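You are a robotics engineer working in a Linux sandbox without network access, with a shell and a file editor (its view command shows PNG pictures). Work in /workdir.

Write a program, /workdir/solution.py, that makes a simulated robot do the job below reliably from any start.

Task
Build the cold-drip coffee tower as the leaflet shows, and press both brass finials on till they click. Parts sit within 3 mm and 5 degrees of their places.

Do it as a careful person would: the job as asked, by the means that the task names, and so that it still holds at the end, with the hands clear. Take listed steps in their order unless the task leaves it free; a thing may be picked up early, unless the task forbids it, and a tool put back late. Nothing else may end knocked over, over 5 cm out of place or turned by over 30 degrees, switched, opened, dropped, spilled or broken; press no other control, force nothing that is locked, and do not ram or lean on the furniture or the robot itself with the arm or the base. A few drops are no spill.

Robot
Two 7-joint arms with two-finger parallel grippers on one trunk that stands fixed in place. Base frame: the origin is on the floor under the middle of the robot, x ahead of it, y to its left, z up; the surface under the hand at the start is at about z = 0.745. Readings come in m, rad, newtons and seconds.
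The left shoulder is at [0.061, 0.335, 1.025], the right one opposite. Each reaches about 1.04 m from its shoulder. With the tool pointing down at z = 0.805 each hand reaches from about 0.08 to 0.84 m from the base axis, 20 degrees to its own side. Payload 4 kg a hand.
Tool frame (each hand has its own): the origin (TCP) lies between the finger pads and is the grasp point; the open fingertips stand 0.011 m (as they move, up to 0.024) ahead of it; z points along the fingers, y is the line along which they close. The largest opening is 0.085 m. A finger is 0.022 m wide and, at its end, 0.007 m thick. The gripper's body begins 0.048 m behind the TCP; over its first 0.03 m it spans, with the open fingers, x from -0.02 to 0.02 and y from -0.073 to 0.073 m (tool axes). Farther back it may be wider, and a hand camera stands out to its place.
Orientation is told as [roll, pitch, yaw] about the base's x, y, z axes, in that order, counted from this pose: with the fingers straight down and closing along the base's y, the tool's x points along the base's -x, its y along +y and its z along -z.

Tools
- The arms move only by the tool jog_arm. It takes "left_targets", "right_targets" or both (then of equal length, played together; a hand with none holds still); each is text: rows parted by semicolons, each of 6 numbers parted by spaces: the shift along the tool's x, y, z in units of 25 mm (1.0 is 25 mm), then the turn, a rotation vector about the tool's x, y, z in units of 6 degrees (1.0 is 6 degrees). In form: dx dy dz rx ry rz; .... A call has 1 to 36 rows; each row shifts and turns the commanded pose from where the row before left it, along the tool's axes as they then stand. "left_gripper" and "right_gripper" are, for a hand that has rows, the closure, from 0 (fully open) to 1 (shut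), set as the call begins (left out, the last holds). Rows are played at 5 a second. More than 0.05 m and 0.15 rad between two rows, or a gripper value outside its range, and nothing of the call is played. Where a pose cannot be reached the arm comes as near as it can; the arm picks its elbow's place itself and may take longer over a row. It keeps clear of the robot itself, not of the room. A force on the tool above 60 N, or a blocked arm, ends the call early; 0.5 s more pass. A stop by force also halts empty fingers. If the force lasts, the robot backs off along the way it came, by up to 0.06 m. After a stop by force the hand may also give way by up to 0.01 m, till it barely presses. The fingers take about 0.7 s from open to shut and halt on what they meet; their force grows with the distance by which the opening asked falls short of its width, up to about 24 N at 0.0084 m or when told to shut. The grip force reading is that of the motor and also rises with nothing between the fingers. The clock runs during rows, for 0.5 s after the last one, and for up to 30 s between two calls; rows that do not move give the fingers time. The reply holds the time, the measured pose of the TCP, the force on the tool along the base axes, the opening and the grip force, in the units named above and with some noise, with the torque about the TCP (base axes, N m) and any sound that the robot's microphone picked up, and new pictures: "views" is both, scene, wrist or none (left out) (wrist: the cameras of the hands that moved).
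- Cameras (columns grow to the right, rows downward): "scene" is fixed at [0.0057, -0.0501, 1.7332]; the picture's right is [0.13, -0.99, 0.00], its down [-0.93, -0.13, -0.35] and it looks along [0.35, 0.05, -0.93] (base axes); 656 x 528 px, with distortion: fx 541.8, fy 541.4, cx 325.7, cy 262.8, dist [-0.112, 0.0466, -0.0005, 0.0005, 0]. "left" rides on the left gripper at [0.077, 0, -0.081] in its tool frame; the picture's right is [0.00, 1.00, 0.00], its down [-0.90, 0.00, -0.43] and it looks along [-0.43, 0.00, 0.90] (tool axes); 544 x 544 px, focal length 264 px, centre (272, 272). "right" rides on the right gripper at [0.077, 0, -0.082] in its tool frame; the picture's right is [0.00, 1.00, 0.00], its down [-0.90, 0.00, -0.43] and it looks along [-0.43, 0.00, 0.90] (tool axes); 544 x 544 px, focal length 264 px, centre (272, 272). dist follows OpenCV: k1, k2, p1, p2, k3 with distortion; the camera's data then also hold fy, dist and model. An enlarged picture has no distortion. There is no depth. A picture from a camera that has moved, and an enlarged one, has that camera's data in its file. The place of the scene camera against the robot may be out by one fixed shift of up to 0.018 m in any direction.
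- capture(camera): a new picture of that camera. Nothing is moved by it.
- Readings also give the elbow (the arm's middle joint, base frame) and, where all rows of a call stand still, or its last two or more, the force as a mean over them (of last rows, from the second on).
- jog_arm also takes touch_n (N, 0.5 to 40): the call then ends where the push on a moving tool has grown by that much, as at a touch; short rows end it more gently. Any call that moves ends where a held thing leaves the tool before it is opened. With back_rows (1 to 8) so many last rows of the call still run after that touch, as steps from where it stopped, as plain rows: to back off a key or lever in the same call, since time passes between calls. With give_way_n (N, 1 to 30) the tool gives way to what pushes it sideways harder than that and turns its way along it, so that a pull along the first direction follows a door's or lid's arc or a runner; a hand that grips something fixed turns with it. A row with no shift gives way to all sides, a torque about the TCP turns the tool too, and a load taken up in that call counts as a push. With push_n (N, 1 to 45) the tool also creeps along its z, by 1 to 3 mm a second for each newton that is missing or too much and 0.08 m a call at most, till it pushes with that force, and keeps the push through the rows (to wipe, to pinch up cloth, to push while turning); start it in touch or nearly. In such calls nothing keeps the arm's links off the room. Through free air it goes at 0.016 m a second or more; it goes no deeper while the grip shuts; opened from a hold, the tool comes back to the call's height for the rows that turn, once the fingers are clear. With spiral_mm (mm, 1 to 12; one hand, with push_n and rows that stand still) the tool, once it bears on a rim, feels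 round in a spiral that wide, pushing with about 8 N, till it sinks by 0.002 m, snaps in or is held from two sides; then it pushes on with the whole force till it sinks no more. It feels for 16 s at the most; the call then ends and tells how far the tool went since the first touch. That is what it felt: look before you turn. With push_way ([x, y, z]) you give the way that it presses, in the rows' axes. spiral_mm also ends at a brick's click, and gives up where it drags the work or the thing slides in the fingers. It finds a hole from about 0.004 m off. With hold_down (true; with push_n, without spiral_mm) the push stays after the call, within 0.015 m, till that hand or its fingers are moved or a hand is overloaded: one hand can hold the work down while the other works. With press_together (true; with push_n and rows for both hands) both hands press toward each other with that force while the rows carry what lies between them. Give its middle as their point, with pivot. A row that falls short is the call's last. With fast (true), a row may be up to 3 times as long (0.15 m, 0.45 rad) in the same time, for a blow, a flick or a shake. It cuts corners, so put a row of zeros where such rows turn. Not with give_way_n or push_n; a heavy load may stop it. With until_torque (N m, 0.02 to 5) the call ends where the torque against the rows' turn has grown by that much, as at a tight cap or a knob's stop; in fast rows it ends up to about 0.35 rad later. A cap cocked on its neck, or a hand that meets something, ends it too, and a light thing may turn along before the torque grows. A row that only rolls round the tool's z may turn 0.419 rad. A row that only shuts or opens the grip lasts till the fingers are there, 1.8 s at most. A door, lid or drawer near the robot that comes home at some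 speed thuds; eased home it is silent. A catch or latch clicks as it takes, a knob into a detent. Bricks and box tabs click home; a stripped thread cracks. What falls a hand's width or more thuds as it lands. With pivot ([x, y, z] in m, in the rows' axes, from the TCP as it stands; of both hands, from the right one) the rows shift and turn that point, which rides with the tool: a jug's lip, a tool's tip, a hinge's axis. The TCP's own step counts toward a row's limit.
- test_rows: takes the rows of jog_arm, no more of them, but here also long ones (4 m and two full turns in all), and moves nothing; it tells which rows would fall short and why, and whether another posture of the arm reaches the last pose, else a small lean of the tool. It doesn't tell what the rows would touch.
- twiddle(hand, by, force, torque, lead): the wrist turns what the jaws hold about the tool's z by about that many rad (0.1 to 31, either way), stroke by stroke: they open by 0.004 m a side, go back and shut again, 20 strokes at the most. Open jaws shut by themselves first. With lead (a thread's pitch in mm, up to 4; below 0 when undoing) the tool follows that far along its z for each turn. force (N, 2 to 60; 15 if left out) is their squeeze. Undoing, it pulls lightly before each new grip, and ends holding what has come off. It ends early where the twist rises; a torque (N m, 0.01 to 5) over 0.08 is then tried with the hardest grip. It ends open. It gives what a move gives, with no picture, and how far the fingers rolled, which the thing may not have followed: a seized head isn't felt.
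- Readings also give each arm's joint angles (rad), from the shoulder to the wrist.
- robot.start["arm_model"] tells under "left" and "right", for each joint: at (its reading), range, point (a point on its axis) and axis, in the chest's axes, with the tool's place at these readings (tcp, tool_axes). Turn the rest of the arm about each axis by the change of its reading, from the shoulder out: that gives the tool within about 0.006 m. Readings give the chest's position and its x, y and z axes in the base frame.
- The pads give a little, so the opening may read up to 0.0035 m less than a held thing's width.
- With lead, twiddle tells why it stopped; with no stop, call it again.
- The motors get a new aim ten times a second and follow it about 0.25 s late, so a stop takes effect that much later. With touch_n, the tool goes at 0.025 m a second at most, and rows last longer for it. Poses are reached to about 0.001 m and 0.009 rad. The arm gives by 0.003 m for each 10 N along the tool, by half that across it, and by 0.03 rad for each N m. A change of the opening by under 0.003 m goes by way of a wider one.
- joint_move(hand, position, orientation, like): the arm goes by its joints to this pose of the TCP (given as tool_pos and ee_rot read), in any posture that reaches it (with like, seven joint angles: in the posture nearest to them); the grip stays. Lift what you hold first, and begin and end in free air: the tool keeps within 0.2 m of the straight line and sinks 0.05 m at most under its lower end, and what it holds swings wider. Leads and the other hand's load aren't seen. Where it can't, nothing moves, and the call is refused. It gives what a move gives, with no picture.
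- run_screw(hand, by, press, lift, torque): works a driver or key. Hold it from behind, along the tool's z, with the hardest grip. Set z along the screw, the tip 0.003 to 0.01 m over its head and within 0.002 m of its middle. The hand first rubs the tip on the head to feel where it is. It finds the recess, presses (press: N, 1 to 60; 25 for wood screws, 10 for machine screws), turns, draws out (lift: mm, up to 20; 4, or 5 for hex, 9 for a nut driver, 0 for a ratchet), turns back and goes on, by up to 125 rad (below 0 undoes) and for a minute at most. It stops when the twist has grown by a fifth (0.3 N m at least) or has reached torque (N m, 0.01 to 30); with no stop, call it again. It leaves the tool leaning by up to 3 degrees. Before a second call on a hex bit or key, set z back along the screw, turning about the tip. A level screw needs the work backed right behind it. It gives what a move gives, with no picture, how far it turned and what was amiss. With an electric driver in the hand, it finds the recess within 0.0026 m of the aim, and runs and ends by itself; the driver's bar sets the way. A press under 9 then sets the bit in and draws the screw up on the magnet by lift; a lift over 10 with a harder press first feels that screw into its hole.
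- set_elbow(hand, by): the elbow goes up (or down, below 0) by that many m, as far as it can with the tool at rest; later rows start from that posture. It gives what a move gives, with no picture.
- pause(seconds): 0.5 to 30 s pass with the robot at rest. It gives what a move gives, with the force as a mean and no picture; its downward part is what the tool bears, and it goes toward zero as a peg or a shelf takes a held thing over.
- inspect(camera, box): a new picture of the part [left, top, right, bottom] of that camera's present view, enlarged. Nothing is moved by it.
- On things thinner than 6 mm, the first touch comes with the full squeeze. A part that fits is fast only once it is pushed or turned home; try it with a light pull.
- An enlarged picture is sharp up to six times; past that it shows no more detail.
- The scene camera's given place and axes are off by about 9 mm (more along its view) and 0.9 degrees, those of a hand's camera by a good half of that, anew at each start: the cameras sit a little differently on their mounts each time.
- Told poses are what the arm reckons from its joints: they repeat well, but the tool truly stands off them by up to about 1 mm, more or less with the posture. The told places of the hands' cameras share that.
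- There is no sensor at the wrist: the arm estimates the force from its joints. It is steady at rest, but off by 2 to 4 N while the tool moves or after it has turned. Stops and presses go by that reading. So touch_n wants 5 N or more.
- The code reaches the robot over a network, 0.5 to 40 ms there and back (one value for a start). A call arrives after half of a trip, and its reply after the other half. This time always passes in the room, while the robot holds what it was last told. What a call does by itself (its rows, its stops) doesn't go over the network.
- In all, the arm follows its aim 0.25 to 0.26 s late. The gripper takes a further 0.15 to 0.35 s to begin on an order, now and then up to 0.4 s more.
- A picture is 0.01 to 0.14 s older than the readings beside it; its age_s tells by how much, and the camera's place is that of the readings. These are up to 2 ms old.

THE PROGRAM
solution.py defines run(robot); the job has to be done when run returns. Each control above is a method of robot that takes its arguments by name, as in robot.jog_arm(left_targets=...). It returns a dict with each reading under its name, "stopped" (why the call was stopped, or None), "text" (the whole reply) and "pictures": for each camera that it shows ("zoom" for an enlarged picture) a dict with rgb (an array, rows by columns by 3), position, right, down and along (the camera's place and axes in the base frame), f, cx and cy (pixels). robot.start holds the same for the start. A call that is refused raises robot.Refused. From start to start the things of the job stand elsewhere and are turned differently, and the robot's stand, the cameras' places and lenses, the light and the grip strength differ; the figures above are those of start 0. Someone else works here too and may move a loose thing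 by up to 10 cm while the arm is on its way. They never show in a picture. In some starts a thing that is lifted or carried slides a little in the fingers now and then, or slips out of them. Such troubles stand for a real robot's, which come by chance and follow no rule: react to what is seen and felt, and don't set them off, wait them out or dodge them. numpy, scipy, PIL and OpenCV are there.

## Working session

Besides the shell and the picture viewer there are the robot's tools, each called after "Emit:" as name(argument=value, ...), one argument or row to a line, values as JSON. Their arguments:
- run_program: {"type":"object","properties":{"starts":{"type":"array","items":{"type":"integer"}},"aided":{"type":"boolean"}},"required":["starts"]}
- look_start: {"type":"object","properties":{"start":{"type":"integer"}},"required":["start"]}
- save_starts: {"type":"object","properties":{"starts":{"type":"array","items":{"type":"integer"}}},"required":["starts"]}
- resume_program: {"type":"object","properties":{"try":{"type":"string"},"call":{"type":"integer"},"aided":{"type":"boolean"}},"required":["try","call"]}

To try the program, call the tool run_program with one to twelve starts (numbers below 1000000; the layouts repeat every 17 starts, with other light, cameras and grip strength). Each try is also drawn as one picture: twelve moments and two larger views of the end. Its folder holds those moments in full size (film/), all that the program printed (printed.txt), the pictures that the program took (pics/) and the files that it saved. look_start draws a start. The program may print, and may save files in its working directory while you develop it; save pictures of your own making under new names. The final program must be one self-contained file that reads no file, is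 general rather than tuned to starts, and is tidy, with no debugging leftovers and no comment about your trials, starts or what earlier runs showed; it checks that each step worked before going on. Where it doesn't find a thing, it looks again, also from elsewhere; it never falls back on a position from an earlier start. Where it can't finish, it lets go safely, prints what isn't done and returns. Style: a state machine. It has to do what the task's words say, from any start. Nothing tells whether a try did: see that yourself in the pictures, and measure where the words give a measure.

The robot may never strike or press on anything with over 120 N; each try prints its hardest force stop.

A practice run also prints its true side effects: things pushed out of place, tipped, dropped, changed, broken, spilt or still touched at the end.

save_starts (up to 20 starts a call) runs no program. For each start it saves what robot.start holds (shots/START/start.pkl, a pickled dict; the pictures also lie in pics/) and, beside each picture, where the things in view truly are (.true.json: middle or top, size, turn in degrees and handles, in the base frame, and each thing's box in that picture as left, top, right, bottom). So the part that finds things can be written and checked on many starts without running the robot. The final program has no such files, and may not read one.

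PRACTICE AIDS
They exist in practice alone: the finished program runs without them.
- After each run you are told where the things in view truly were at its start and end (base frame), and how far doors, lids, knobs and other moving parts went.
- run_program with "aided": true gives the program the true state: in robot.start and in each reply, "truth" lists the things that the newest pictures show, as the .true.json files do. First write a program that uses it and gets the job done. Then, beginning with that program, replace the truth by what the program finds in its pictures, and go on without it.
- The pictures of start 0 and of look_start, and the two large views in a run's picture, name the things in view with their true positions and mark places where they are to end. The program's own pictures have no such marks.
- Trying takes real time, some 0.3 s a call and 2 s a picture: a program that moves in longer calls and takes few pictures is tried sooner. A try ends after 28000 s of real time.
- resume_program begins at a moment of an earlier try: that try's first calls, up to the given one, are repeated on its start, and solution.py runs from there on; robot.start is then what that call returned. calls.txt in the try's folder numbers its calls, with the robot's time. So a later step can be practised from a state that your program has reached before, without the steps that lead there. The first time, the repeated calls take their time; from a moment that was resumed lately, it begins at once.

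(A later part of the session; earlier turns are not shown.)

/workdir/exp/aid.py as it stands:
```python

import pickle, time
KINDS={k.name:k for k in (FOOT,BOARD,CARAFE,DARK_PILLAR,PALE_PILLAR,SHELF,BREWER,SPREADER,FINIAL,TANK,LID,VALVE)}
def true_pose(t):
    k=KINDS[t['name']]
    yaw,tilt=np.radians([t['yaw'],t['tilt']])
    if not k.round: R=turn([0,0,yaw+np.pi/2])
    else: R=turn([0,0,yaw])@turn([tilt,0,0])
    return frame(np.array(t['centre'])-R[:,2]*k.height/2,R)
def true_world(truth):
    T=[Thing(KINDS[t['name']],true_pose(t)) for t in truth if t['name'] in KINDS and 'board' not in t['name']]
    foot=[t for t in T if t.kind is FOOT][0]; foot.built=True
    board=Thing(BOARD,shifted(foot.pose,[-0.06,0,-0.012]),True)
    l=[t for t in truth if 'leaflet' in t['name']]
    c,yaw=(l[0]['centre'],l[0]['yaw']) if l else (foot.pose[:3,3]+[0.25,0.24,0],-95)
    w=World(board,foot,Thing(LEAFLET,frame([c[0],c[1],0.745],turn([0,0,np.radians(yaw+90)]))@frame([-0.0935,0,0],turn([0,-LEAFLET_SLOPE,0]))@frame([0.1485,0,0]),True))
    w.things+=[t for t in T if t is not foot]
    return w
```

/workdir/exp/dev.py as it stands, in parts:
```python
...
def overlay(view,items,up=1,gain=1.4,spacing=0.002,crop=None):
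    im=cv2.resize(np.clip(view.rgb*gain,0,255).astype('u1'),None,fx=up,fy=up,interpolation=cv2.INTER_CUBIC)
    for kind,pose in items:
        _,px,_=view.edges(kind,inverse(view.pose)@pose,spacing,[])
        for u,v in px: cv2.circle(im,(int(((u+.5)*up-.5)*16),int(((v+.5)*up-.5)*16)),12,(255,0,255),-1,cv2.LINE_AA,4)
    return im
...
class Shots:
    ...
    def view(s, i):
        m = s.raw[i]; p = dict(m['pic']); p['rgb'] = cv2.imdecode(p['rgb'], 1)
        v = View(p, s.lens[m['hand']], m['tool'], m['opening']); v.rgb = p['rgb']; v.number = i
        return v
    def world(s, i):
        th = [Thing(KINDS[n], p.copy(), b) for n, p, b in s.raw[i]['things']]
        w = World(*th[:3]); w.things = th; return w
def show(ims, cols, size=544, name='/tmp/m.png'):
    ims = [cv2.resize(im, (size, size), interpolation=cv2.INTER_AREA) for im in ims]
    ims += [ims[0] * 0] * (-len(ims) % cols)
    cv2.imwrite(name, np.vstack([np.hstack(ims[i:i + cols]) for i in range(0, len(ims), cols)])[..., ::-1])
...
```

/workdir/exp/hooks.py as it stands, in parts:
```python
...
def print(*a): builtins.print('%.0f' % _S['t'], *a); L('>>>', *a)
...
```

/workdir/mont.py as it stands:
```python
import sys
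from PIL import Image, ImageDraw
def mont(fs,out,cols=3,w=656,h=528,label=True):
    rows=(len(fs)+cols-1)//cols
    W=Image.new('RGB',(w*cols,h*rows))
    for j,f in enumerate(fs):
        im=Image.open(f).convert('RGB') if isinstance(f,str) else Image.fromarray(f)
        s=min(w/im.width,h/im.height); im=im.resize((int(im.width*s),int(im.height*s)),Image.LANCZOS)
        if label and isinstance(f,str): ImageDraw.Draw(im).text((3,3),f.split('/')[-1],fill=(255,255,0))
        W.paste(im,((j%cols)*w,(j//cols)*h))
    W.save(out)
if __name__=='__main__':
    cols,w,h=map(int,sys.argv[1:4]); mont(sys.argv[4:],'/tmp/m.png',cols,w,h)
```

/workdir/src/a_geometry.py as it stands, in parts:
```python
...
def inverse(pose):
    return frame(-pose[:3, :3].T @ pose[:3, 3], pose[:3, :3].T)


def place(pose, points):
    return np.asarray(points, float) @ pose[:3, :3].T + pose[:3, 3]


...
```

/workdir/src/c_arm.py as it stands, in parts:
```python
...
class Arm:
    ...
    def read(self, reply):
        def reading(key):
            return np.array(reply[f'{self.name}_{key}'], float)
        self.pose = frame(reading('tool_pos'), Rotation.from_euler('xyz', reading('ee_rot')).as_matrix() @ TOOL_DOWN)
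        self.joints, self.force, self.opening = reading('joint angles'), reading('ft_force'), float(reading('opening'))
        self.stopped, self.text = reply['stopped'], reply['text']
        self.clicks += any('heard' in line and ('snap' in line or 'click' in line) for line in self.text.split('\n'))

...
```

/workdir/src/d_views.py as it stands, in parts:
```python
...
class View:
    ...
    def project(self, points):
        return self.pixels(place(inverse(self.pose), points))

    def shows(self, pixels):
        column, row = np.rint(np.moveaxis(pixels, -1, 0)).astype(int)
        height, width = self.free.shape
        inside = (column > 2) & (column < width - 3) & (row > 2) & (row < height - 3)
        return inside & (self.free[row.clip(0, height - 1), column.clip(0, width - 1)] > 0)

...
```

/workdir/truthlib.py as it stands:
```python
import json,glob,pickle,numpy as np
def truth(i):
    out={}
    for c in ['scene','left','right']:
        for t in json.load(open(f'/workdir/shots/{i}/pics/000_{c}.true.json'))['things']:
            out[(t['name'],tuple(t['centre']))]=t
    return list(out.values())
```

```bash
cd /workdir && cat exp/hooks.py; cat exp/dev.py
```

```text
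# ======== dev hooks
import pickle, time, traceback, builtins
_log = open('log.txt', 'w', buffering=1)
_S = dict(t=0.0, truth={}, shots=[], job=None, n=0)
np.set_printoptions(precision=1, suppress=True, linewidth=200)
KINDS = {k.name: k for k in (FOOT, BOARD, LEAFLET, CARAFE, DARK_PILLAR, PALE_PILLAR, SHELF, BREWER, SPREADER, FINIAL, TANK, LID, VALVE)}
def L(*a): builtins.print('%5.0f' % _S['t'], *a, file=_log)
def print(*a): builtins.print('%.0f' % _S['t'], *a); L('>>>', *a)
class _Proxy:
    def __init__(s, r): s._r = r; s.start = r.start; s.Refused = r.Refused
    def __getattr__(s, n):
        f = getattr(s._r, n)
        def g(**k):
            r = f(**k); _S['t'] = r.get('time_s', _S['t']); _S['n'] += 1; _S['last'] = r
            if n == 'inspect': _S['truth'] = r.get('truth') or []
            if r.get('stopped') and 'as much as was asked' not in str(r['stopped']): L('   STOP', n, r['stopped'][:150])
            for l in r['text'].split('\n'):
                if l.startswith('heard'): L('   ', l)
            return r
        return g
def _terr(kind, pose):
    c = [t for t in _S['truth'] if t['name'] == kind.name]
    if not c: return ''
    m = place(pose, kind.middle); t = min(c, key=lambda t: np.linalg.norm(t['centre'] - m))
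    return 'err %s tilt %.0f/%.0f' % ((m - t['centre']) * 1000, np.degrees(np.arccos(np.clip(pose[2, 2], -1, 1))), t['tilt'])
def _wrap(cls, name, after):
    f = getattr(cls, name) if cls else globals()[name]
    @functools.wraps(f)
    def g(*a, **k):
        t0 = time.process_time(); r = f(*a, **k); after(r, time.process_time() - t0, *a, **k); return r
    setattr(cls, name, g) if cls else globals().__setitem__(name, g)
def _state(name):
    f = getattr(Job, name)
    def g(self, *a, **k):
        _S['job'] = self; _S['state'] = name
        if name not in ('overlook', 'approach', 'take', 'carry', 'seat', 'release', 'check', 'plan'): L(name.upper(), 'call', _S['n'])
        return f(self, *a, **k)
    setattr(Job, name, g)
for _n in 'wake orient survey plan overlook approach take carry put_back seat press release check review recover finish'.split(): _state(_n)
def _shot(view, dt, hand, points=None):
    p = dict(_S['last']['pictures']['zoom']); p['rgb'] = cv2.imencode('.png', p['rgb'])[1]
    w = hand.world
    view.number = len(_S['shots'])
    _S['shots'].append(dict(pic=p, hand=hand.arm.name, tool=hand.arm.pose, joints=hand.arm.joints, opening=hand.arm.opening, state=_S['state'], t=_S['t'], truth=_S['truth'],
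        seat=hand.lens.seat, tint=hand.lens.tint, hold=hand.hold, load=w.things.index(hand.load) if hand.load else None,
        things=[(t.kind.name, t.pose, t.built) for t in w.things] if w else None,
        target=w.things.index(_S['job'].transfer.thing) if w and _S['job'].transfer and _S['job'].transfer.thing in w.things else None,
        goal=(_S['job'].transfer.goal.pose, _S['job'].transfer.goal.depth) if _S['job'].transfer else None))
_wrap(Hand, 'shoot', _shot)
def _desc(t): return '%d/%d' % (np.degrees(np.arctan2(t[1, 2] + 1e-3 * t[1, 0], t[0, 2] + 1e-3 * t[0, 0])), np.degrees(np.arccos(np.clip(-t[2, 2], -1, 1))))
def _plan(r, dt, job):
    t = job.transfer
    if t and job.step: L('PLAN', STEPS.index(job.step), t.thing.kind.name, t.thing.middle().round(3).tolist(), t.hand.arm.name, t.grasp.attitude, 'cost %.1f' % t.cost, _desc(t.take), _desc(t.leave), 'bearers', len(job.bearers), 'cpu %.0f' % dt, 'call', _S['n'])
_wrap(Job, 'plan', _plan)
_wrap(None, 'calibrate', lambda r, dt, *a: L('  calibrate %.2f' % r[1], r[0][:3, 3] * 1000))
_wrap(None, 'identify', lambda r, dt, w, t, v: L('  identify #%d %.2f' % (v[-1].number, r), 'tilt %.0f' % np.degrees(np.arccos(np.clip(t.pose[2, 2], -1, 1)))))
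_wrap(Job, 'confirm', lambda r, dt, j, v: L('  confirm', r, offset(j.transfer.thing.kind, j.transfer.thing.pose, j.transfer.source.pose)[0] * 1000, _terr(j.transfer.thing.kind, j.transfer.thing.pose)))
def _pin(r, dt, w, t, v):
    if _S['state'] in ('overlook', 'survey') and r.exposure > 0.45 and r.merit < 0.05: L('    weak', t.kind.name, [x.number for x in v], '%.2f %.2f %.2f' % (r.edges, r.colours, r.exposure))
_wrap(None, 'pinpoint', _pin)
_wrap(None, 'misfit', lambda r, dt, w, t, v, trusted: L('  misfit', t.kind.name, [x.number for x in v], '%.2f' % r[0], offset(t.kind, r[1], t.pose)[0] * 1000, '%.1f' % np.degrees(offset(t.kind, r[1], t.pose)[1]), _terr(t.kind, t.pose)))
_wrap(None, 'search', lambda r, dt, w, k, v, t: L('  search cpu %.0f' % dt, len(v), [x.name for x in k], [(x.kind.name, x.middle().round(3).tolist(), round(np.degrees(np.arccos(np.clip(x.pose[2, 2], -1, 1))))) for x in r]))
_wrap(Hand, 'face', lambda r, dt, h, *a: r or L('  no viewpoint', h.arm.name, a[:4]))
_wrap(Pilot, 'escape', lambda r, dt, h: L('  escape', h.arm.name))
_wrap(Arm, 'swing', lambda r, dt, a, q: np.abs(q).sum() == np.abs(HOME_JOINTS).sum() or L('  swing piece', q))
_g = Hand.gauge
def _gauge(h, berth, *a):
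    before = h.arm.pose @ h.hold; r = _g(h, berth, *a); s, ang = offset(h.load.kind, h.load.pose, before)
    L('  gauge #%d slid' % (len(_S['shots']) - 1), s * 1000, '%.1f deg' % np.degrees(ang), 'drift', (place(berth.pose, h.load.kind.middle) - place(r @ inverse(h.arm.pose) @ h.load.pose, h.load.kind.middle)) * 1000, 'to go', (r[:3, 3] - h.arm.pose[:3, 3]) * 1000, _terr(h.load.kind, h.load.pose))
    _S['seated'] = r; return r
Hand.gauge = _gauge
_m = Arm.move
def _move(a, w, **k):
    r = _m(a, w, **k)
    if k.get('touch_n') == 6 and 'seated' in _S: L('  down', (a.pose[:3, 3] - _S['seated'][:3, 3]) * 1000, 'F', a.force, 'open %.1f' % (a.opening * 1000), '' if not r else 'NO TOUCH')
    elif not r: L('  move stopped', a.stopped[:100], a.force)
    return r
Arm.move = _move
def run(robot):
    try: Job(_Proxy(robot)).run()
    except Exception: L(traceback.format_exc()); raise
    finally:
        pickle.dump(_S['shots'], open('shots.pkl', 'wb')); L('END calls', _S['n'], 'shots', len(_S['shots']), 'cpu %.0f' % time.process_time())
import glob,sys,pickle,time
sys.path.insert(0,'/workdir')
for _f in sorted(glob.glob('/workdir/src/*.py'))+['/workdir/exp/aid.py']: exec(compile(open(_f).read(),_f,'exec'))
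from mont import mont
np.set_printoptions(precision=2,suppress=True,linewidth=200)
def load(p):
    d=pickle.load(open(p,'rb')); d['lens']={'left':Lens(),'right':Lens()}
    for m in d['meta']:
        m['pic']['rgb']=cv2.imdecode(m['pic']['rgb'],1)
        m['view']=View(m['pic'],d['lens'][m['hand']],m['tool'],m['opening']); m['view'].rgb=m['pic']['rgb']
    d['world']=true_world(d['truth'])
    return d
def overlay(view,items,up=1,gain=1.4,spacing=0.002,crop=None):
    im=cv2.resize(np.clip(view.rgb*gain,0,255).astype('u1'),None,fx=up,fy=up,interpolation=cv2.INTER_CUBIC)
    for kind,pose in items:
        _,px,_=view.edges(kind,inverse(view.pose)@pose,spacing,[])
        for u,v in px: cv2.circle(im,(int(((u+.5)*up-.5)*16),int(((v+.5)*up-.5)*16)),12,(255,0,255),-1,cv2.LINE_AA,4)
    return im
KINDS = {k.name: k for k in (FOOT, BOARD, LEAFLET, CARAFE, DARK_PILLAR, PALE_PILLAR, SHELF, BREWER, SPREADER, FINIAL, TANK, LID, VALVE)}
class Shots:
    def __init__(s, run):
        s.raw = pickle.load(open(sorted(glob.glob('/workdir/runs/%s*/shots.pkl' % run),key=len)[0], 'rb')); s.lens = {'left': Lens(), 'right': Lens()}
        for m in s.raw: s.lens[m['hand']].seat = m['seat']; s.lens[m['hand']].tint = m['tint']
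    def view(s, i):
        m = s.raw[i]; p = dict(m['pic']); p['rgb'] = cv2.imdecode(p['rgb'], 1)
        v = View(p, s.lens[m['hand']], m['tool'], m['opening']); v.rgb = p['rgb']; v.number = i
        return v
    def world(s, i):
        th = [Thing(KINDS[n], p.copy(), b) for n, p, b in s.raw[i]['things']]
        w = World(*th[:3]); w.things = th; return w
def show(ims, cols, size=544, name='/tmp/m.png'):
    ims = [cv2.resize(im, (size, size), interpolation=cv2.INTER_AREA) for im in ims]
    ims += [ims[0] * 0] * (-len(ims) % cols)
    cv2.imwrite(name, np.vstack([np.hstack(ims[i:i + cols]) for i in range(0, len(ims), cols)])[..., ::-1])
class FakeArm: pass
def replay_gauge(S, i, leeway=0.002, hold=None):
    """Runs Hand.gauge on the saved shot i."""
    m = S.raw[i]; W = S.world(i); v = S.view(i)
    h = Hand.__new__(Hand); h.world = W; h.load = W.things[m['load']]; h.hold = m['hold'].copy() if hold is None else hold
    h.arm = FakeArm(); h.arm.pose = m['tool']; h.arm.opening = m['opening']; h.shoot = lambda pts=None: v
    goal = Berth(*m['goal']); th = Thing(h.load.kind, goal.pose)
    bearers = [t for t in [W.foot] + W.parts(True) if overlap(th, t.solids()) > -0.002]
    r = h.gauge(goal, bearers, leeway)
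    return r, h, v, bearers
def true_of(m, kind, near):
    c = [t for t in m['truth'] if t['name'] == kind.name]
    return np.array(min(c, key=lambda t: np.linalg.norm(np.array(t['centre']) - near))['centre']) if c else np.full(3, np.nan)
```

```bash
cd /workdir && awk '$1>=640 && $1<=1010' runs/022_start32/log.txt | cut -c1-220 | head -90
```

```text
  641   misfit short pale pillar [69] 0.40 [-0.4 -0.7  1.2] 0.2 err [1.3 0.3 0.8] tilt 0/0
  641 PLAN 8 tower shelf [0.385, -0.2, 0.774] right (7.5, True) cost 2.6 -89/7 90/7 bearers 2 cpu 3 call 336
  657   identify #71 0.36 tilt 0
  657   confirm True [ 1.4 -0.8 -0. ] err [ 1.1 -0.7  0.3] tilt 0/0
  661   identify #72 0.37 tilt 0
  661   confirm True [ 1.4 -0.7  0. ] err [ 1.1 -0.7  0.3] tilt 0/0
  682   gauge #73 slid [1.1 0.8 0.1] 0.1 deg drift [-0.2 -0.5  0.1] to go [ -1.6   0.3 -51.5] err [ 1.  -0.5  2.2] tilt 0/0
  685   gauge #74 slid [0.4 0.  0. ] 0.0 deg drift [-0.5 -0.6  0.2] to go [ -1.    0.7 -30.5] err [ 1.6 -0.8  2.1] tilt 0/0
  693   down [-0.   0.3  1.8] F [-1.7  1.   0.7] open 56.1 
  697   misfit tower shelf [75] 0.51 [-0.  -0.   1.5] 0.5 err [ 1.2 -0.7  0.8] tilt 0/0
  697 PLAN 9 brass finial [0.678, -0.224, 0.758] right (30.0, True) cost 4.4 105/30 90/29 bearers 2 cpu 15 call 369
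  719   identify #77 0.58 tilt 0
  719   confirm True [-0.2 -0.9  0. ] err [ 1.8 -0.2  0.8] tilt 0/0
  725   identify #78 0.58 tilt 0
  725   confirm True [-0.2 -0.9  0. ] err [ 1.8 -0.2  0.8] tilt 0/0
  752   gauge #79 slid [1.1 0.1 0.2] 0.4 deg drift [-0.2 -0.4 -1.2] to go [ -0.6   1.4 -40.6] err [ 1.  -1.7  0.2] tilt 0/0
  754   gauge #80 slid [ 0.2 -0.2  0.2] 0.0 deg drift [ 0.1 -0.1  1.2] to go [ -0.5  -0.4 -23. ] err [ 1.4 -1.2  1. ] tilt 0/1
  761     heard: snap
  761   down [-0.4 -1.2  1.6] F [-0.1  0.2  0.5] open 22.0 
  761 PRESS call 397
  766   misfit brass finial [81] 0.15 [ 0.1 -0.6  0.2] 0.2 err [ 1.1 -0.7  0.3] tilt 0/0
  766 PLAN 10 brass finial [0.394, -0.406, 0.77] right (22.5, False) cost 8.4 104/22 90/22 bearers 2 cpu 27 call 401
  800   identify #83 0.50 tilt 0
  800   confirm True [1.7 0.9 0. ] err [ 1.6 -0.8  0.8] tilt 0/0
  813   identify #84 0.51 tilt 0
  813   confirm True [1.7 1.  0. ] err [ 1.5 -0.7  0.8] tilt 0/0
  829   gauge #85 slid [0.  1.1 0.2] 0.2 deg drift [-2.  -4.6 -0.1] to go [  3.1   1.1 -39.2] err [0.2 2.5 1.6] tilt 0/0
  831   gauge #86 slid [0.2 0.  0.1] 0.0 deg drift [-2.5 -4.3 -0.2] to go [  0.2   0.1 -20.3] err [0.6 2.5 1.7] tilt 1/1
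  838   down [-0.  -0.3  1.1] F [ 1.   3.4 -0.9] open 21.6 
  838 PRESS call 424
  848 PLAN 10 brass finial [0.546, -0.15, 1.035] right (30.0, True) cost 4.2 90/29 90/29 bearers 2 cpu 11 call 431
  870   identify #89 0.07 tilt 109
  870   confirm False [ 1.6 -3.7  1.6] err [-1.2 -5.4  2.9] tilt 109/0
  870 PLAN 10 brass finial [0.548, -0.153, 1.037] right (37.5, True) cost 7.4 94/71 90/37 bearers 2 cpu 7 call 440
  881   identify #91 0.52 tilt 1
  881   confirm False [ 0.1  0.1 -1.6] err [-1.1 -5.3  1.3] tilt 0/0
  881 PLAN 10 brass finial [0.548, -0.153, 1.035] right (30.0, True) cost 4.2 90/29 90/29 bearers 2 cpu 12 call 445
  898   identify #93 0.50 tilt 1
  898   confirm True [-0.1 -0.2 -0. ] err [-1.2 -5.5  1.3] tilt 0/0
  903   identify #94 0.52 tilt 0
  903   confirm True [-0.  -0.1 -0. ] err [-1.1 -5.4  1.3] tilt 0/0
  915   gauge #95 slid [ 1.1 -0.8  0. ] 0.1 deg drift [-2.7 -1.9  0.5] to go [  2.    2.4 -41.1] err [ 1.  -1.4  0.8] tilt 0/0
  918   gauge #96 slid [ 0.5  0.2 -0. ] 0.0 deg drift [-3.3 -2.9  1.1] to go [ -0.1   0.8 -21.1] err [ 1.6 -0.8  1.3] tilt 0/0
  924   down [ 0.3 -0.7  1.2] F [-1.8 -0.3  1. ] open 21.6 
  924 PRESS call 464
  935 PLAN 10 brass finial [0.546, -0.15, 1.035] right (30.0, True) cost 4.2 90/29 90/29 bearers 2 cpu 11 call 471
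  950   identify #99 0.10 tilt 87
  950   confirm False [ 1.5 -1.8 -3.4] err [-1.2 -4.5 -2.1] tilt 87/0
  950 PLAN 10 brass finial [0.548, -0.152, 1.032] right (67.5, True) cost 9.0 -76/19 75/67 bearers 2 cpu 8 call 476
  966   identify #101 0.12 tilt 61
  966   confirm False [-1.1  6.1  8.8] err [-2.2  1.6  6.7] tilt 59/0
  966 PLAN 10 brass finial [0.547, -0.145, 1.041] left (30.0, True) cost 4.5 -74/29 -89/30 bearers 2 cpu 6 call 483
  985   identify #103 0.14 tilt 100
  985   confirm False [ 0.4 -5.7 -4.9] err [-1.8 -4.1  1.8] tilt 101/0
  985 PLAN 10 brass finial [0.547, -0.151, 1.036] right (52.5, True) cost 8.1 -56/48 90/52 bearers 2 cpu 8 call 493
 1005   identify #105 0.11 tilt 108
 1005   confirm True [ 0.7 -3.6 -1.3] err [-1.1 -7.7  0.5] tilt 109/0
```

```bash
cd /workdir && cat > /tmp/a.py <<'E'
exec(open('/workdir/exp/dev.py').read())
S=Shots('022_start32')
for i in range(75,100):
    m=S.raw[i]
    print(i,m['state'],m['hand'],round(m['t']),[(t['name'][:7],np.round(np.array(t['centre'])*1000,1).tolist(),t.get('tilt')) for t in m['truth'] if t['name'] in('slate foot','brass finial','tower shelf') and (t['centre'][2]>1 or t['name']=='slate foot')])
print(S.raw[85]['truth'][0])
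E
OMP_NUM_THREADS=1 python3 /tmp/a.py; grep -n "" runs/022_start32/calls.txt | sed -n 392,432p | cut -c1-250
```

```text
75 check right 697 [('tower s', [545.0, -74.0, 1017.0], 0), ('slate f', [545.0, -75.0, 775.0], 0)]
76 overlook right 719 [('tower s', [545.0, -74.0, 1017.0], 0), ('slate f', [545.0, -75.0, 775.0], 0)]
77 overlook right 719 [('tower s', [545.0, -74.0, 1017.0], 0), ('slate f', [545.0, -75.0, 775.0], 0)]
78 approach right 725 [('tower s', [545.0, -74.0, 1017.0], 0), ('slate f', [545.0, -75.0, 775.0], 0)]
79 seat right 752 [('tower s', [545.0, -74.0, 1017.0], 0), ('brass f', [546.0, 1.0, 1077.0], 0), ('slate f', [545.0, -75.0, 775.0], 0)]
80 seat right 754 [('tower s', [545.0, -74.0, 1017.0], 0), ('brass f', [545.0, 2.0, 1056.0], 1), ('slate f', [545.0, -75.0, 775.0], 0)]
81 check right 766 [('tower s', [545.0, -74.0, 1017.0], 0), ('brass f', [545.0, 1.0, 1035.0], 0), ('slate f', [545.0, -75.0, 775.0], 0)]
82 overlook right 800 [('tower s', [545.0, -74.0, 1017.0], 0), ('brass f', [545.0, 1.0, 1035.0], 0)]
83 overlook right 800 [('tower s', [545.0, -74.0, 1017.0], 0), ('brass f', [545.0, 1.0, 1035.0], 0)]
84 approach right 813 [('tower s', [545.0, -74.0, 1017.0], 0), ('brass f', [545.0, 1.0, 1035.0], 0), ('slate f', [545.0, -75.0, 775.0], 0)]
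85 seat right 829 [('tower s', [549.0, -54.0, 1017.0], 0), ('brass f', [550.0, 20.0, 1035.0], 0), ('brass f', [545.0, -149.0, 1073.0], 0), ('slate f', [549.0, -55.0, 775.0], 0)]
86 seat right 831 [('tower s', [549.0, -54.0, 1017.0], 0), ('brass f', [550.0, 20.0, 1035.0], 0), ('brass f', [548.0, -148.0, 1054.0], 1), ('slate f', [549.0, -55.0, 775.0], 0)]
87 check right 848 [('tower s', [549.0, -54.0, 1017.0], 0), ('brass f', [550.0, 20.0, 1035.0], 0), ('brass f', [549.0, -148.0, 1034.0], 0), ('slate f', [549.0, -55.0, 775.0], 0)]
88 overlook right 870 [('tower s', [549.0, -54.0, 1017.0], 0), ('brass f', [550.0, 20.0, 1035.0], 0), ('brass f', [549.0, -148.0, 1034.0], 0)]
89 overlook right 870 [('tower s', [549.0, -54.0, 1017.0], 0), ('brass f', [550.0, 20.0, 1035.0], 0), ('brass f', [549.0, -148.0, 1034.0], 0)]
90 overlook right 881 [('tower s', [549.0, -54.0, 1017.0], 0), ('brass f', [550.0, 20.0, 1035.0], 0), ('brass f', [549.0, -148.0, 1034.0], 0)]
91 overlook right 881 [('tower s', [549.0, -54.0, 1017.0], 0), ('brass f', [550.0, 20.0, 1035.0], 0), ('brass f', [549.0, -148.0, 1034.0], 0)]
92 overlook right 898 [('tower s', [549.0, -54.0, 1017.0], 0), ('brass f', [550.0, 20.0, 1035.0], 0), ('brass f', [549.0, -148.0, 1034.0], 0)]
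93 overlook right 898 [('tower s', [549.0, -54.0, 1017.0], 0), ('brass f', [550.0, 20.0, 1035.0], 0), ('brass f', [549.0, -148.0, 1034.0], 0)]
94 approach right 903 [('tower s', [549.0, -54.0, 1017.0], 0), ('brass f', [550.0, 20.0, 1035.0], 0), ('brass f', [549.0, -148.0, 1034.0], 0), ('slate f', [549.0, -55.0, 775.0], 0)]
95 seat right 915 [('tower s', [549.0, -54.0, 1017.0], 0), ('brass f', [550.0, 20.0, 1035.0], 0), ('brass f', [546.0, -149.0, 1075.0], 0), ('slate f', [549.0, -55.0, 775.0], 0)]
96 seat right 918 [('tower s', [549.0, -54.0, 1017.0], 0), ('brass f', [550.0, 20.0, 1035.0], 0), ('brass f', [548.0, -147.0, 1054.0], 0), ('slate f', [549.0, -55.0, 775.0], 0)]
97 check right 935 [('tower s', [549.0, -54.0, 1017.0], 0), ('brass f', [550.0, 20.0, 1035.0], 0), ('brass f', [549.0, -147.0, 1034.0], 0), ('slate f', [549.0, -55.0, 775.0], 0)]
98 overlook right 950 [('tower s', [549.0, -54.0, 1017.0], 0), ('brass f', [550.0, 20.0, 1035.0], 0), ('brass f', [549.0, -147.0, 1034.0], 0)]
99 overlook right 950 [('tower s', [549.0, -54.0, 1017.0], 0), ('brass f', [550.0, 20.0, 1035.0], 0), ('brass f', [549.0, -147.0, 1034.0], 0)]
{'name': 'carafe', 'centre': [0.549, -0.055, 0.827], 'size': [0.06, 0.06, 0.101], 'yaw': 2.0, 'tilt': 0, 'foot_top_z': [0.777, 0.878]}
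392:392 751.7 s jog_arm
393:393 751.7 s inspect
394:394 754.1 s jog_arm
395:395 754.2 s inspect
396:396 755.7 s jog_arm
397:397 761.3 s jog_arm
398:398 762.2 s jog_arm
399:399 763.9 s jog_arm
400:400 766.0 s jog_arm
401:401 766.0 s inspect
402:402 794.9 s jog_arm
403:403 795.3 s test_rows
404:404 800.2 s jog_arm
405:405 800.3 s inspect
406:406 801.0 s inspect
407:407 804.0 s jog_arm
408:408 804.2 s test_rows
409:409 806.0 s jog_arm
410:410 807.7 s jog_arm
411:411 809.5 s jog_arm
412:412 811.2 s jog_arm
413:413 813.1 s jog_arm
414:414 813.1 s inspect
415:415 820.8 s jog_arm
416:416 823.1 s jog_arm
417:417 824.8 s jog_arm
418:418 825.3 s test_rows
419:419 828.7 s jog_arm
420:420 828.7 s inspect
421:421 830.9 s jog_arm
422:422 830.9 s inspect
423:423 832.6 s jog_arm
424:424 837.8 s jog_arm
425:425 839.5 s jog_arm
426:426 841.3 s jog_arm
427:427 843.0 s jog_arm
428:428 843.9 s jog_arm
429:429 846.2 s jog_arm
430:430 848.4 s jog_arm
431:431 848.4 s inspect
432:432 861.5 s jog_arm
```

```bash
cd /workdir && cat > /tmp/a.py <<'E'
exec(open('/workdir/exp/dev.py').read())
S=Shots('022_start32')
for i in (82,84,85,87,94):
    m=S.raw[i]
    print(i,m['state'],m['hand'],round(m['t']),[(t['name'][:9],np.round(np.array(t['centre'])*1000).astype(int).tolist(),t.get('yaw')) for t in m['truth'] if t['name'] not in ('long dark pillar','short pale pillar','tower shelf')])
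ims=[]
for i in (82,84,85,87):
    v=S.view(i);W=S.world(i)
    ims.append(overlay(v,[(t.kind,t.pose) for t in W.things],gain=1.2))
show(ims,2,700)
print(S.raw[84]['tool'],S.raw[85]['tool'])
E
OMP_NUM_THREADS=1 python3 /tmp/a.py; ls runs/022_start32 runs/022_start32/film; cat runs/022_start32/printed.txt | head -30
```

```text
82 overlook right 800 [('carafe', [545, -75, 827], 2.0), ('short bre', [546, -76, 925], -121.0), ('drip spre', [546, -77, 968], -96.0), ('tall wate', [525, -470, 804], -174.0), ('tank lid', [466, -358, 766], 89.0), ('drip valv', [385, -365, 816], -90.0), ('brass fin', [545, 1, 1035], -174.0), ('brass fin', [394, -404, 769], 143.0), ('beige par', [485, -75, 800], -90.0)]
84 approach right 813 [('carafe', [545, -75, 827], 2.0), ('short bre', [546, -76, 925], -121.0), ('drip spre', [546, -77, 968], -96.0), ('tall wate', [525, -470, 804], -174.0), ('tank lid', [466, -358, 766], 89.0), ('drip valv', [385, -365, 816], -90.0), ('brass fin', [545, 1, 1035], -174.0), ('brass fin', [394, -404, 769], 143.0), ('beige par', [485, -75, 800], -90.0), ('slate foo', [545, -75, 775], -90.0)]
85 seat right 829 [('carafe', [549, -55, 827], 2.0), ('short bre', [550, -56, 925], -122.0), ('drip spre', [550, -56, 968], -97.0), ('tall wate', [525, -470, 804], -174.0), ('tank lid', [467, -337, 766], 88.0), ('drip valv', [387, -343, 816], -84.0), ('brass fin', [550, 20, 1035], -174.0), ('brass fin', [545, -149, 1073], 128.0), ('slate foo', [549, -55, 775], -91.0), ('beige par', [489, -55, 800], -91.0)]
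87 check right 848 [('carafe', [549, -55, 827], 2.0), ('short bre', [550, -56, 925], -122.0), ('drip spre', [550, -56, 968], -97.0), ('tall wate', [525, -470, 804], -174.0), ('tank lid', [467, -337, 766], 88.0), ('drip valv', [387, -343, 816], -84.0), ('brass fin', [550, 20, 1035], -174.0), ('brass fin', [549, -148, 1034], 128.0), ('slate foo', [549, -55, 775], -91.0), ('beige par', [489, -55, 800], -91.0)]
94 approach right 903 [('carafe', [549, -55, 827], 2.0), ('short bre', [550, -56, 925], -122.0), ('drip spre', [550, -56, 968], -97.0), ('tall wate', [525, -470, 804], -174.0), ('tank lid', [467, -337, 766], 88.0), ('drip valv', [387, -343, 816], -84.0), ('brass fin', [550, 20, 1035], -174.0), ('brass fin', [549, -148, 1034], 128.0), ('slate foo', [549, -55, 775], -91.0), ('beige par', [489, -55, 800], -91.0)]
[[ 0.24 -0.96 -0.1   0.4 ]
 [-0.89 -0.27  0.37 -0.43]
 [-0.38  0.   -0.92  0.84]
 [ 0.    0.    0.    1.  ]] [[ 0.   -1.   -0.    0.55]
 [-0.93 -0.01  0.38 -0.15]
 [-0.38  0.   -0.93  1.09]
 [ 0.    0.    0.    1.  ]]
runs/022_start32:
calls.txt
film
film.png
log.txt
pics
printed.txt
shots.pkl
solution.py

runs/022_start32/film:
00_0s.png
01_57s.png
02_94s.png
03_199s.png
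04_281s.png
05_446s.png
06_654s.png
07_979s.png
08_1146s.png
09_1416s.png
10_1655s.png
11_1984s.png
1073 Setback: the brass finial is no longer where it was
1102 The brass finial is not in its place.
1102 The carafe is not in its place.
1277 Setback: the brass finial is no longer where it was
1750 The tower shelf is not in its place.
1750 The short pale pillar is not in its place.
1750 The short pale pillar is not in its place.
1750 The drip spreader is not in its place.
1750 The short brew cylinder is not in its place.
1750 The tower shelf is not in its place.
1750 The long dark pillar is not in its place.
1750 The long dark pillar is not in its place.
1948 Not found: carafe, long dark pillar, long dark pillar, tower shelf, short pale pillar, short pale pillar, tower shelf, brass finial, brass finial, drip valve rod
1984 Not done: carafe, long dark pillar, long dark pillar, tower shelf, short brew cylinder, drip spreader, short pale pillar, short pale pillar, tower shelf, brass finial, brass finial, tall water tank, tank lid, drip valve rod
```

View /tmp/m.png

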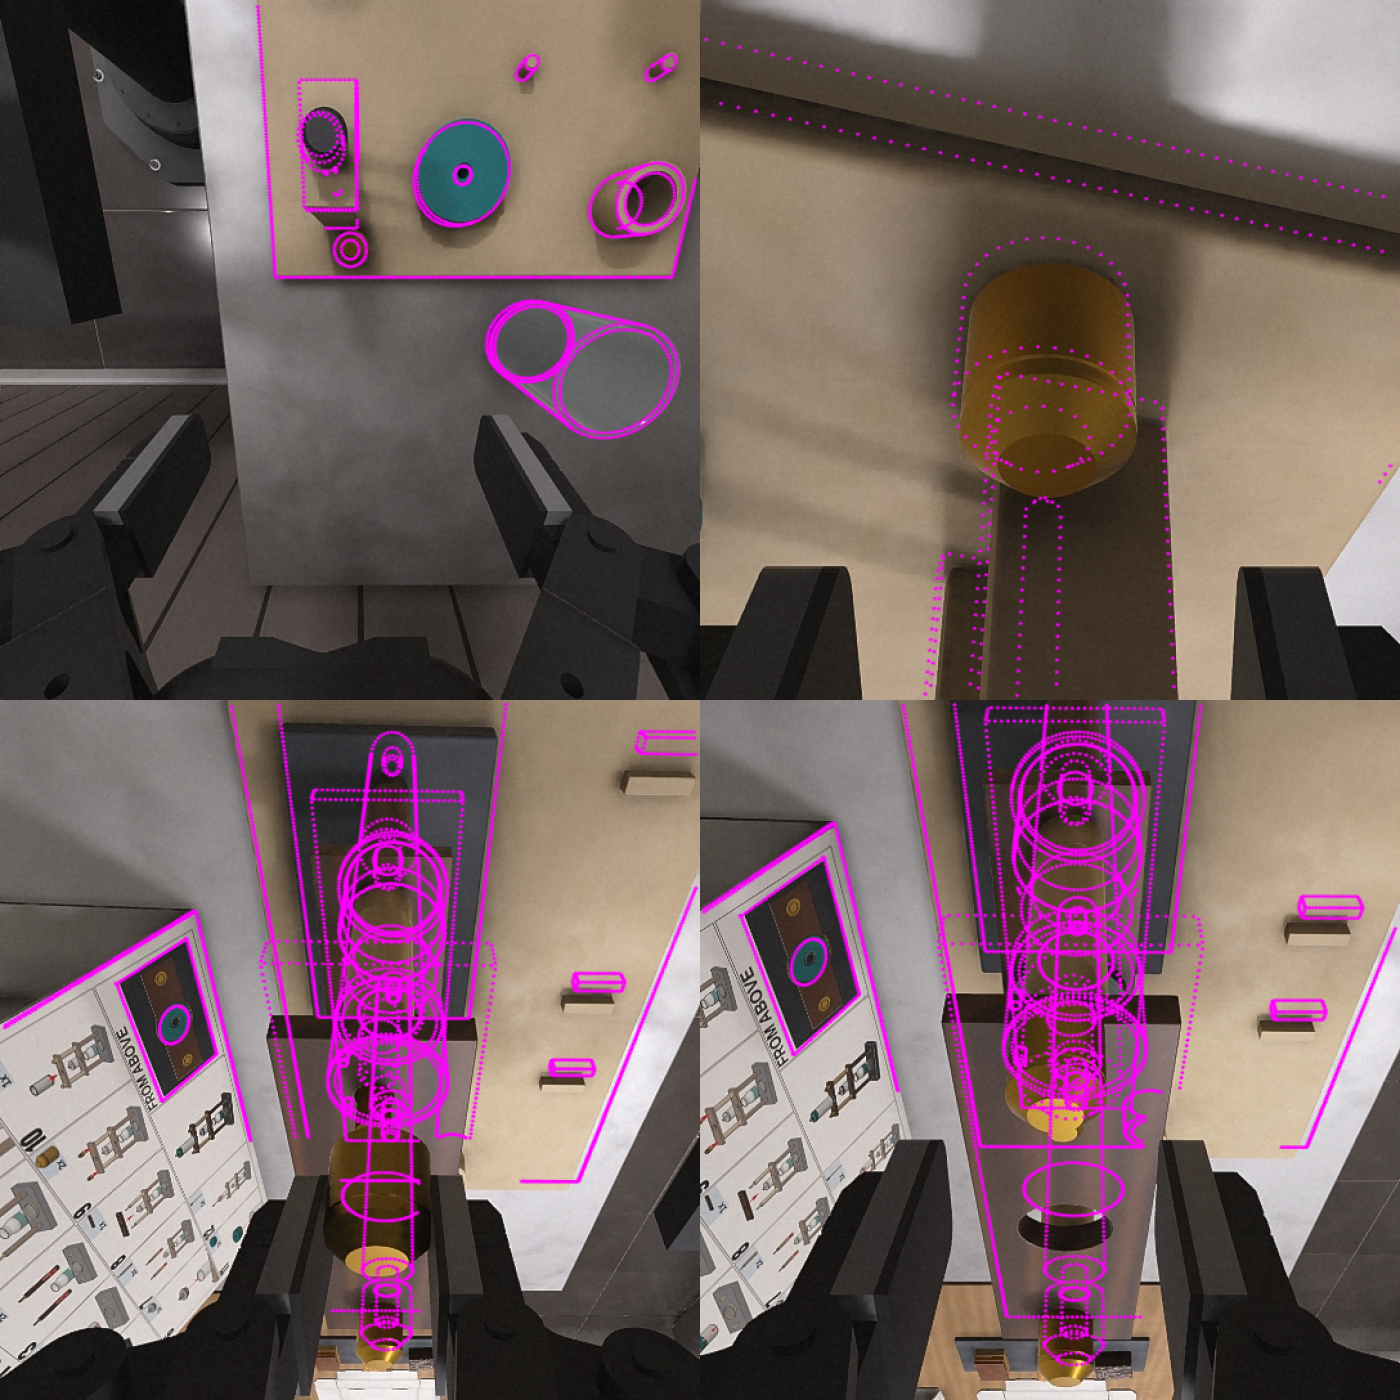

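```bash
cd /workdir && cat exp/sim.py | head -120
```

```text
exec(open('/workdir/exp/dev.py').read())
from truthlib import truth
class Fake:
    class Refused(Exception): pass
    def __init__(s,i):
        s.start=pickle.load(open(f'/workdir/shots/{i}/start.pkl','rb')); st=s.start; s.t=0; s.calls=0
        s.ch={h:Chain(st['arm_model'][h],frame(st['chest position'],np.array(st['chest axes']).T)) for h in('left','right')}
        s.q={h:np.array(st[h+'_joint angles']) for h in s.ch}; s.aim={h:frame(st[h+'_tool_pos'],Rotation.from_euler('xyz',st[h+'_ee_rot']).as_matrix()@TOOL_DOWN) for h in s.ch}
        s.open={h:0.085 for h in s.ch}; s.width=0
    def reply(s):
        r=dict(stopped=None,text='',time_s=s.t); s.calls+=1
        for h in s.ch:
            T=s.ch[h].forward(s.q[h][None])[0][0]
            r.update({h+'_tool_pos':T[:3,3],h+'_ee_rot':Rotation.from_matrix(T[:3,:3]@TOOL_DOWN).as_euler('xyz'),h+'_joint angles':s.q[h],h+'_ft_force':[0,0,0],h+'_opening':s.open[h]})
        return r
    def poses(s,h,text):
        T=s.aim[h]; out=[]
        for row in text.split(';'):
            v=np.array(row.split(),float); T=T@frame(v[:3]*0.025,turn(v[3:]*6*DEG)); out.append(T)
        return out
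    def jog_arm(s,**k):
        for h in s.ch:
            if h+'_targets' in k:
                P=s.poses(h,k[h+'_targets']); q,res=s.ch[h].follow(s.q[h][None],np.array(P)[:,None]); s.q[h]=q[-1,0]; s.aim[h]=P[-1]; s.t+=0.2*len(P)+0.5
                if res.min()<-0.5: print('   SHORT',h)
            if h+'_gripper' in k: s.open[h]=0.085*(1-k[h+'_gripper']) or s.width
        return s.reply()
    def test_rows(s,**k): return dict(text='')
    def joint_move(s,hand,position,orientation,like):
        s.q[hand]=np.array(like); s.aim[hand]=s.ch[hand].forward(s.q[hand][None])[0][0]; s.t+=4; return s.reply()
def desc(t): return '%d/%d'%(np.degrees(np.arctan2(t[1,2]+1e-3*t[1,0],t[0,2]+1e-3*t[0,0])),np.degrees(np.arccos(np.clip(-t[2,2],-1,1))))
Hand.shoot=lambda s,p=None:None
anchor=lambda *a,**k:1
refit=lambda *a,**k:None
stays=lambda *a:True
misfit=lambda w,t,v,trusted:(0,t.pose)
Hand.gauge=lambda s,b,be,l:aligned(s.load.kind,b.pose,s.arm.pose@s.hold)@inverse(s.hold)
EV=[]
_esc=Pilot.escape
def _e(s): EV.append('escape %s in %s from %s %s'%(s.arm.name,JOB.now,s.arm.aim[:3,3].round(2),desc(s.arm.aim))); _esc(s); EV.append('   onward %s q %s'%(terms(s),s.arm.joints.round(1)))
def terms(s):
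    chain=s.arm.chain; joints=s.arm.joints; solids=s.obstacles(); spheres=s.spheres()
    postures = joints + np.linspace(0, 1, 16)[:, None] * (HOME_JOINTS - joints)
    tools = chain.forward(postures)[0]
    stray = np.linalg.norm(tools[:, :3, 3] - between(tools[0], tools[-1], np.linspace(0, 1, 16))[:, :3, 3], axis=1)
    return np.round([clearance(solids, carried(tools, spheres), spheres[:, 3], 0.12).min(),clearance(solids, chain.links(postures), chain.LINK_RADII, 0.12).min() + 0.04,0.25 - stray.max(), tools[:, 2, 3].min() - tools[[0, -1], 2, 3].min() + 0.12],2)
Pilot.escape=_e
_face=Hand.face
def _f(s,*a):
    r=_face(s,*a)
    if not r: EV.append('no viewpoint %s %s'%(s.arm.name,JOB.now))
    return r
Hand.face=_f
class V: drift=np.eye(4)
Hand.shoot=lambda s,p=None:V()
class SimJob(Job):
    verbose=False
    def orient(s):
        s.world=s.given
        for h in s.hands: h.world=s.world
        s.table_views(0)
        for h in s.hands: s.tour(h,[(s.world.foot.middle(),*w) for w in FOOT_VIEWS],0.15)
        return s.plan
    def survey(s,v=()): return s.plan
    def confirm(s,v): return True
    def press(s,c): return s.release
    def plan(s):
        t0=time.time(); r=Job.plan(s); t=s.transfer
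        if s.step and r!=s.finish:
            s.robot.width=WAISTS[t.thing.kind].width/1000
            line='%s %s %s %.1f %s>%s %s t%.0f'%(t.thing.kind.name.split()[-1],t.hand.arm.name[0],t.grasp.attitude,t.cost,desc(t.take),desc(t.leave),'' if s.bearers else 'DETOUR tilt %.0f'%np.degrees(angle_between(t.goal.pose[:3,2],UP)),time.time()-t0)
            if s.verbose: print('  ',line)
            elif t.cost>7 or not s.bearers or s.attempts[s.step]>1: EV.append(line)
        return r
    def run(s):
        state=s.wake
        while state:
            s.now=getattr(state,'func',state).__name__
            try: state=state()
            except Setback as e: EV.append('SETBACK %s'%e); return
def simulate(i,verbose=False,change=None):
    global JOB
    rb=Fake(i); JOB=SimJob(rb); JOB.given=true_world(truth(i)); JOB.verbose=verbose
    for t in JOB.given.things[:3]: t.built=False
    if change: change(JOB.given)
    EV.clear(); t0=time.time(); JOB.run()
    print('layout',i,'robot %.0f s'%rb.t,'calls',rb.calls,'cpu %.0f'%(time.time()-t0),'parts',len(JOB.given.things)-3)
    for e in EV: print('    ',e)
if __name__=='__main__':
    for i in map(int,sys.argv[1:]): simulate(i,len(sys.argv)==2)
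def staged(i,upto):
    """a job at layout i with the first steps built, arms at home"""
    global JOB
    rb=Fake(i); JOB=j=SimJob(rb); j.world=true_world(truth(i)); j.now='x'
    for t in j.world.things[:3]: t.built=False
    for h in j.hands: h.world=j.world; h.arm.swing(HOME_JOINTS)
    for st in STEPS[:upto]:
        t=[t for t in j.world.parts(False) if t.kind is st.kind][0]; t.pose=j.berth(st).pose; t.built=True; j.done[st]=t
    return j
def restaged(run, i, layout):
    """a sim job in the world of a saved shot"""
    global JOB
    S=Shots(run); rb=Fake(layout); JOB=j=SimJob(rb); j.world=S.world(i); j.now='x'
    for h in j.hands: h.world=j.world; h.arm.swing(HOME_JOINTS)
    for st in STEPS:
        t=[t for t in j.world.parts(True) if t.kind is st.kind and np.linalg.norm(t.pose[:3,3]-j.berth(st).pose[:3,3])<0.003]
        if t: j.done[st]=t[0]
    return j,S
```

```bash
cd /workdir && head -30 runs/022_start29/log.txt | cut -c1-600; cat > /tmp/a.py <<'E'
exec(open('/workdir/exp/dev.py').read())
S=Shots('022_start29')
idx=[i for i,m in enumerate(S.raw) if m['state'] in('orient','survey')]
p=np.array([0.409,-0.323,0.7695])
ims=[]
for i in idx:
    v=S.view(i)
    if place(inverse(v.pose),p)[2]>0 and v.shows(v.project(p)):
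        u=v.project(p); s=v.f/place(inverse(v.pose),p)[2]*0.06
        M=np.array([[s*2/300,0,u[0]-s],[0,s*2/300,u[1]-s]])
        im=cv2.warpAffine(v.rgb,M,(300,300),flags=cv2.WARP_INVERSE_MAP|cv2.INTER_CUBIC)
        cv2.putText(im,str(i),(5,20),0,0.7,(255,0,255),2); ims.append(im)
show(ims,5,300)
print([t for t in S.raw[idx[-1]]['truth'] if 'finial' in t['name']])
E
OMP_NUM_THREADS=1 python3 /tmp/a.py
```

```text
    0 WAKE call 0
   21 ORIENT call 6
   46   calibrate 0.72 [495.7  76.6 756.3]
   63   calibrate 0.78 [494.5  75.8 756.3]
   78   calibrate 0.62 [496.9  77.7 757.5]
   92   calibrate 0.68 [496.   75.7 758. ]
   92 SURVEY call 75
   92   search cpu 47 10 ['carafe', 'short brew cylinder', 'drip spreader', 'brass finial', 'brass finial', 'tall water tank', 'tank lid'] [('carafe', [0.423, 0.461, 0.797], 0), ('short brew cylinder', [0.337, 0.392, 0.794], 1), ('drip spreader', [0.561, 0.357, 0.771], 2), ('brass finial', [0.589, -0.303, 0.757], 6), ('tall water tank', [0.628, -0.075, 0.805], 0), ('tank lid', [0.449, -0.245, 0.764], 3)]
   92     weak brass finial [12, 13, 14, 3] 0.41 0.74 0.89
  181     weak brass finial [25, 24, 26, 13] 0.40 0.79 0.94
  181   search cpu 22 18 ['brass finial'] []
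  250     weak brass finial [33, 32, 26, 34] 0.40 0.80 1.00
  250   search cpu 26 26 ['brass finial'] []
  250 >>> Not found: brass finial
  250 PLAN 0 carafe [0.423, 0.461, 0.796] left (52.5, False) cost 4.7 -59/52 45/52 bearers 1 cpu 6 call 166
  290   identify #37 0.23 tilt 0
  290   confirm True [ 0.2 -0.6 -0.7] err [-0.3  0.1  0.3] tilt 0/0
  304   identify #38 0.22 tilt 3
  304   confirm True [ 0.8 -1.6 -0.8] err [ 0.2 -0.9  0.2] tilt 0/0
  329   gauge #39 slid [-1.7 -1.9  0.5] 1.0 deg drift [1.  1.3 0.5] to go [  0.5   0.6 -30.8] err [-1.3 -1.3  1. ] tilt 1/0
  331   gauge #40 slid [-0.1 -0.1 -0.2] 0.1 deg drift [1.2 1.3 0.3] to go [-0.2  0.6 -8.4] err [-1.8 -1.2  0.7] tilt 0/1
  335   down [ 0.2 -0.4  1.3] F [-0.5 -0.9  1.7] open 58.3 
  339   misfit carafe [41] 0.51 [1.4 1.5 0.9] 0.7 err [-0.8  0.7  0.6] tilt 0/0
  339 PLAN 1 long dark pillar [0.54, 0.236, 0.832] left (45.0, True) cost 3.3 45/45 -74/44 bearers 1 cpu 4 call 205
  355   identify #43 0.35 tilt 0
  355   confirm True [-0.1  0.3 -0.2] err [-0.2  1.4  0.2] tilt 0/0
  359   identify #44 0.39 tilt 0
  359   confirm True [-0.2  0.3 -0.2] err [-0.3  1.3  0.3] tilt 0/0
  376   gauge #45 slid [-0.3  1.2  0.7] 0.9 deg drift [ 0.1 -0.2  0.3] to go [  0.3  -0.2 -42.3] err [-0.3  1.2 -0.3] tilt 1/0
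  379   gauge #46 slid [-0.1 -0.1  0.7] 0.0 deg drift [ 0.4 -0.1  0.3] to go [  0.1  -0.  -20.5] err [-1.3  0.9 -0.2] tilt 1/0
[{'name': 'brass finial', 'centre': [0.585, -0.303, 0.757], 'size': [0.022, 0.022, 0.025], 'yaw': 11.0, 'tilt': 0, 'foot_top_z': [0.745, 0.77]}, {'name': 'brass finial', 'centre': [0.409, -0.323, 0.757], 'size': [0.022, 0.022, 0.025], 'yaw': 17.0, 'tilt': 0, 'foot_top_z': [0.745, 0.77]}]
```

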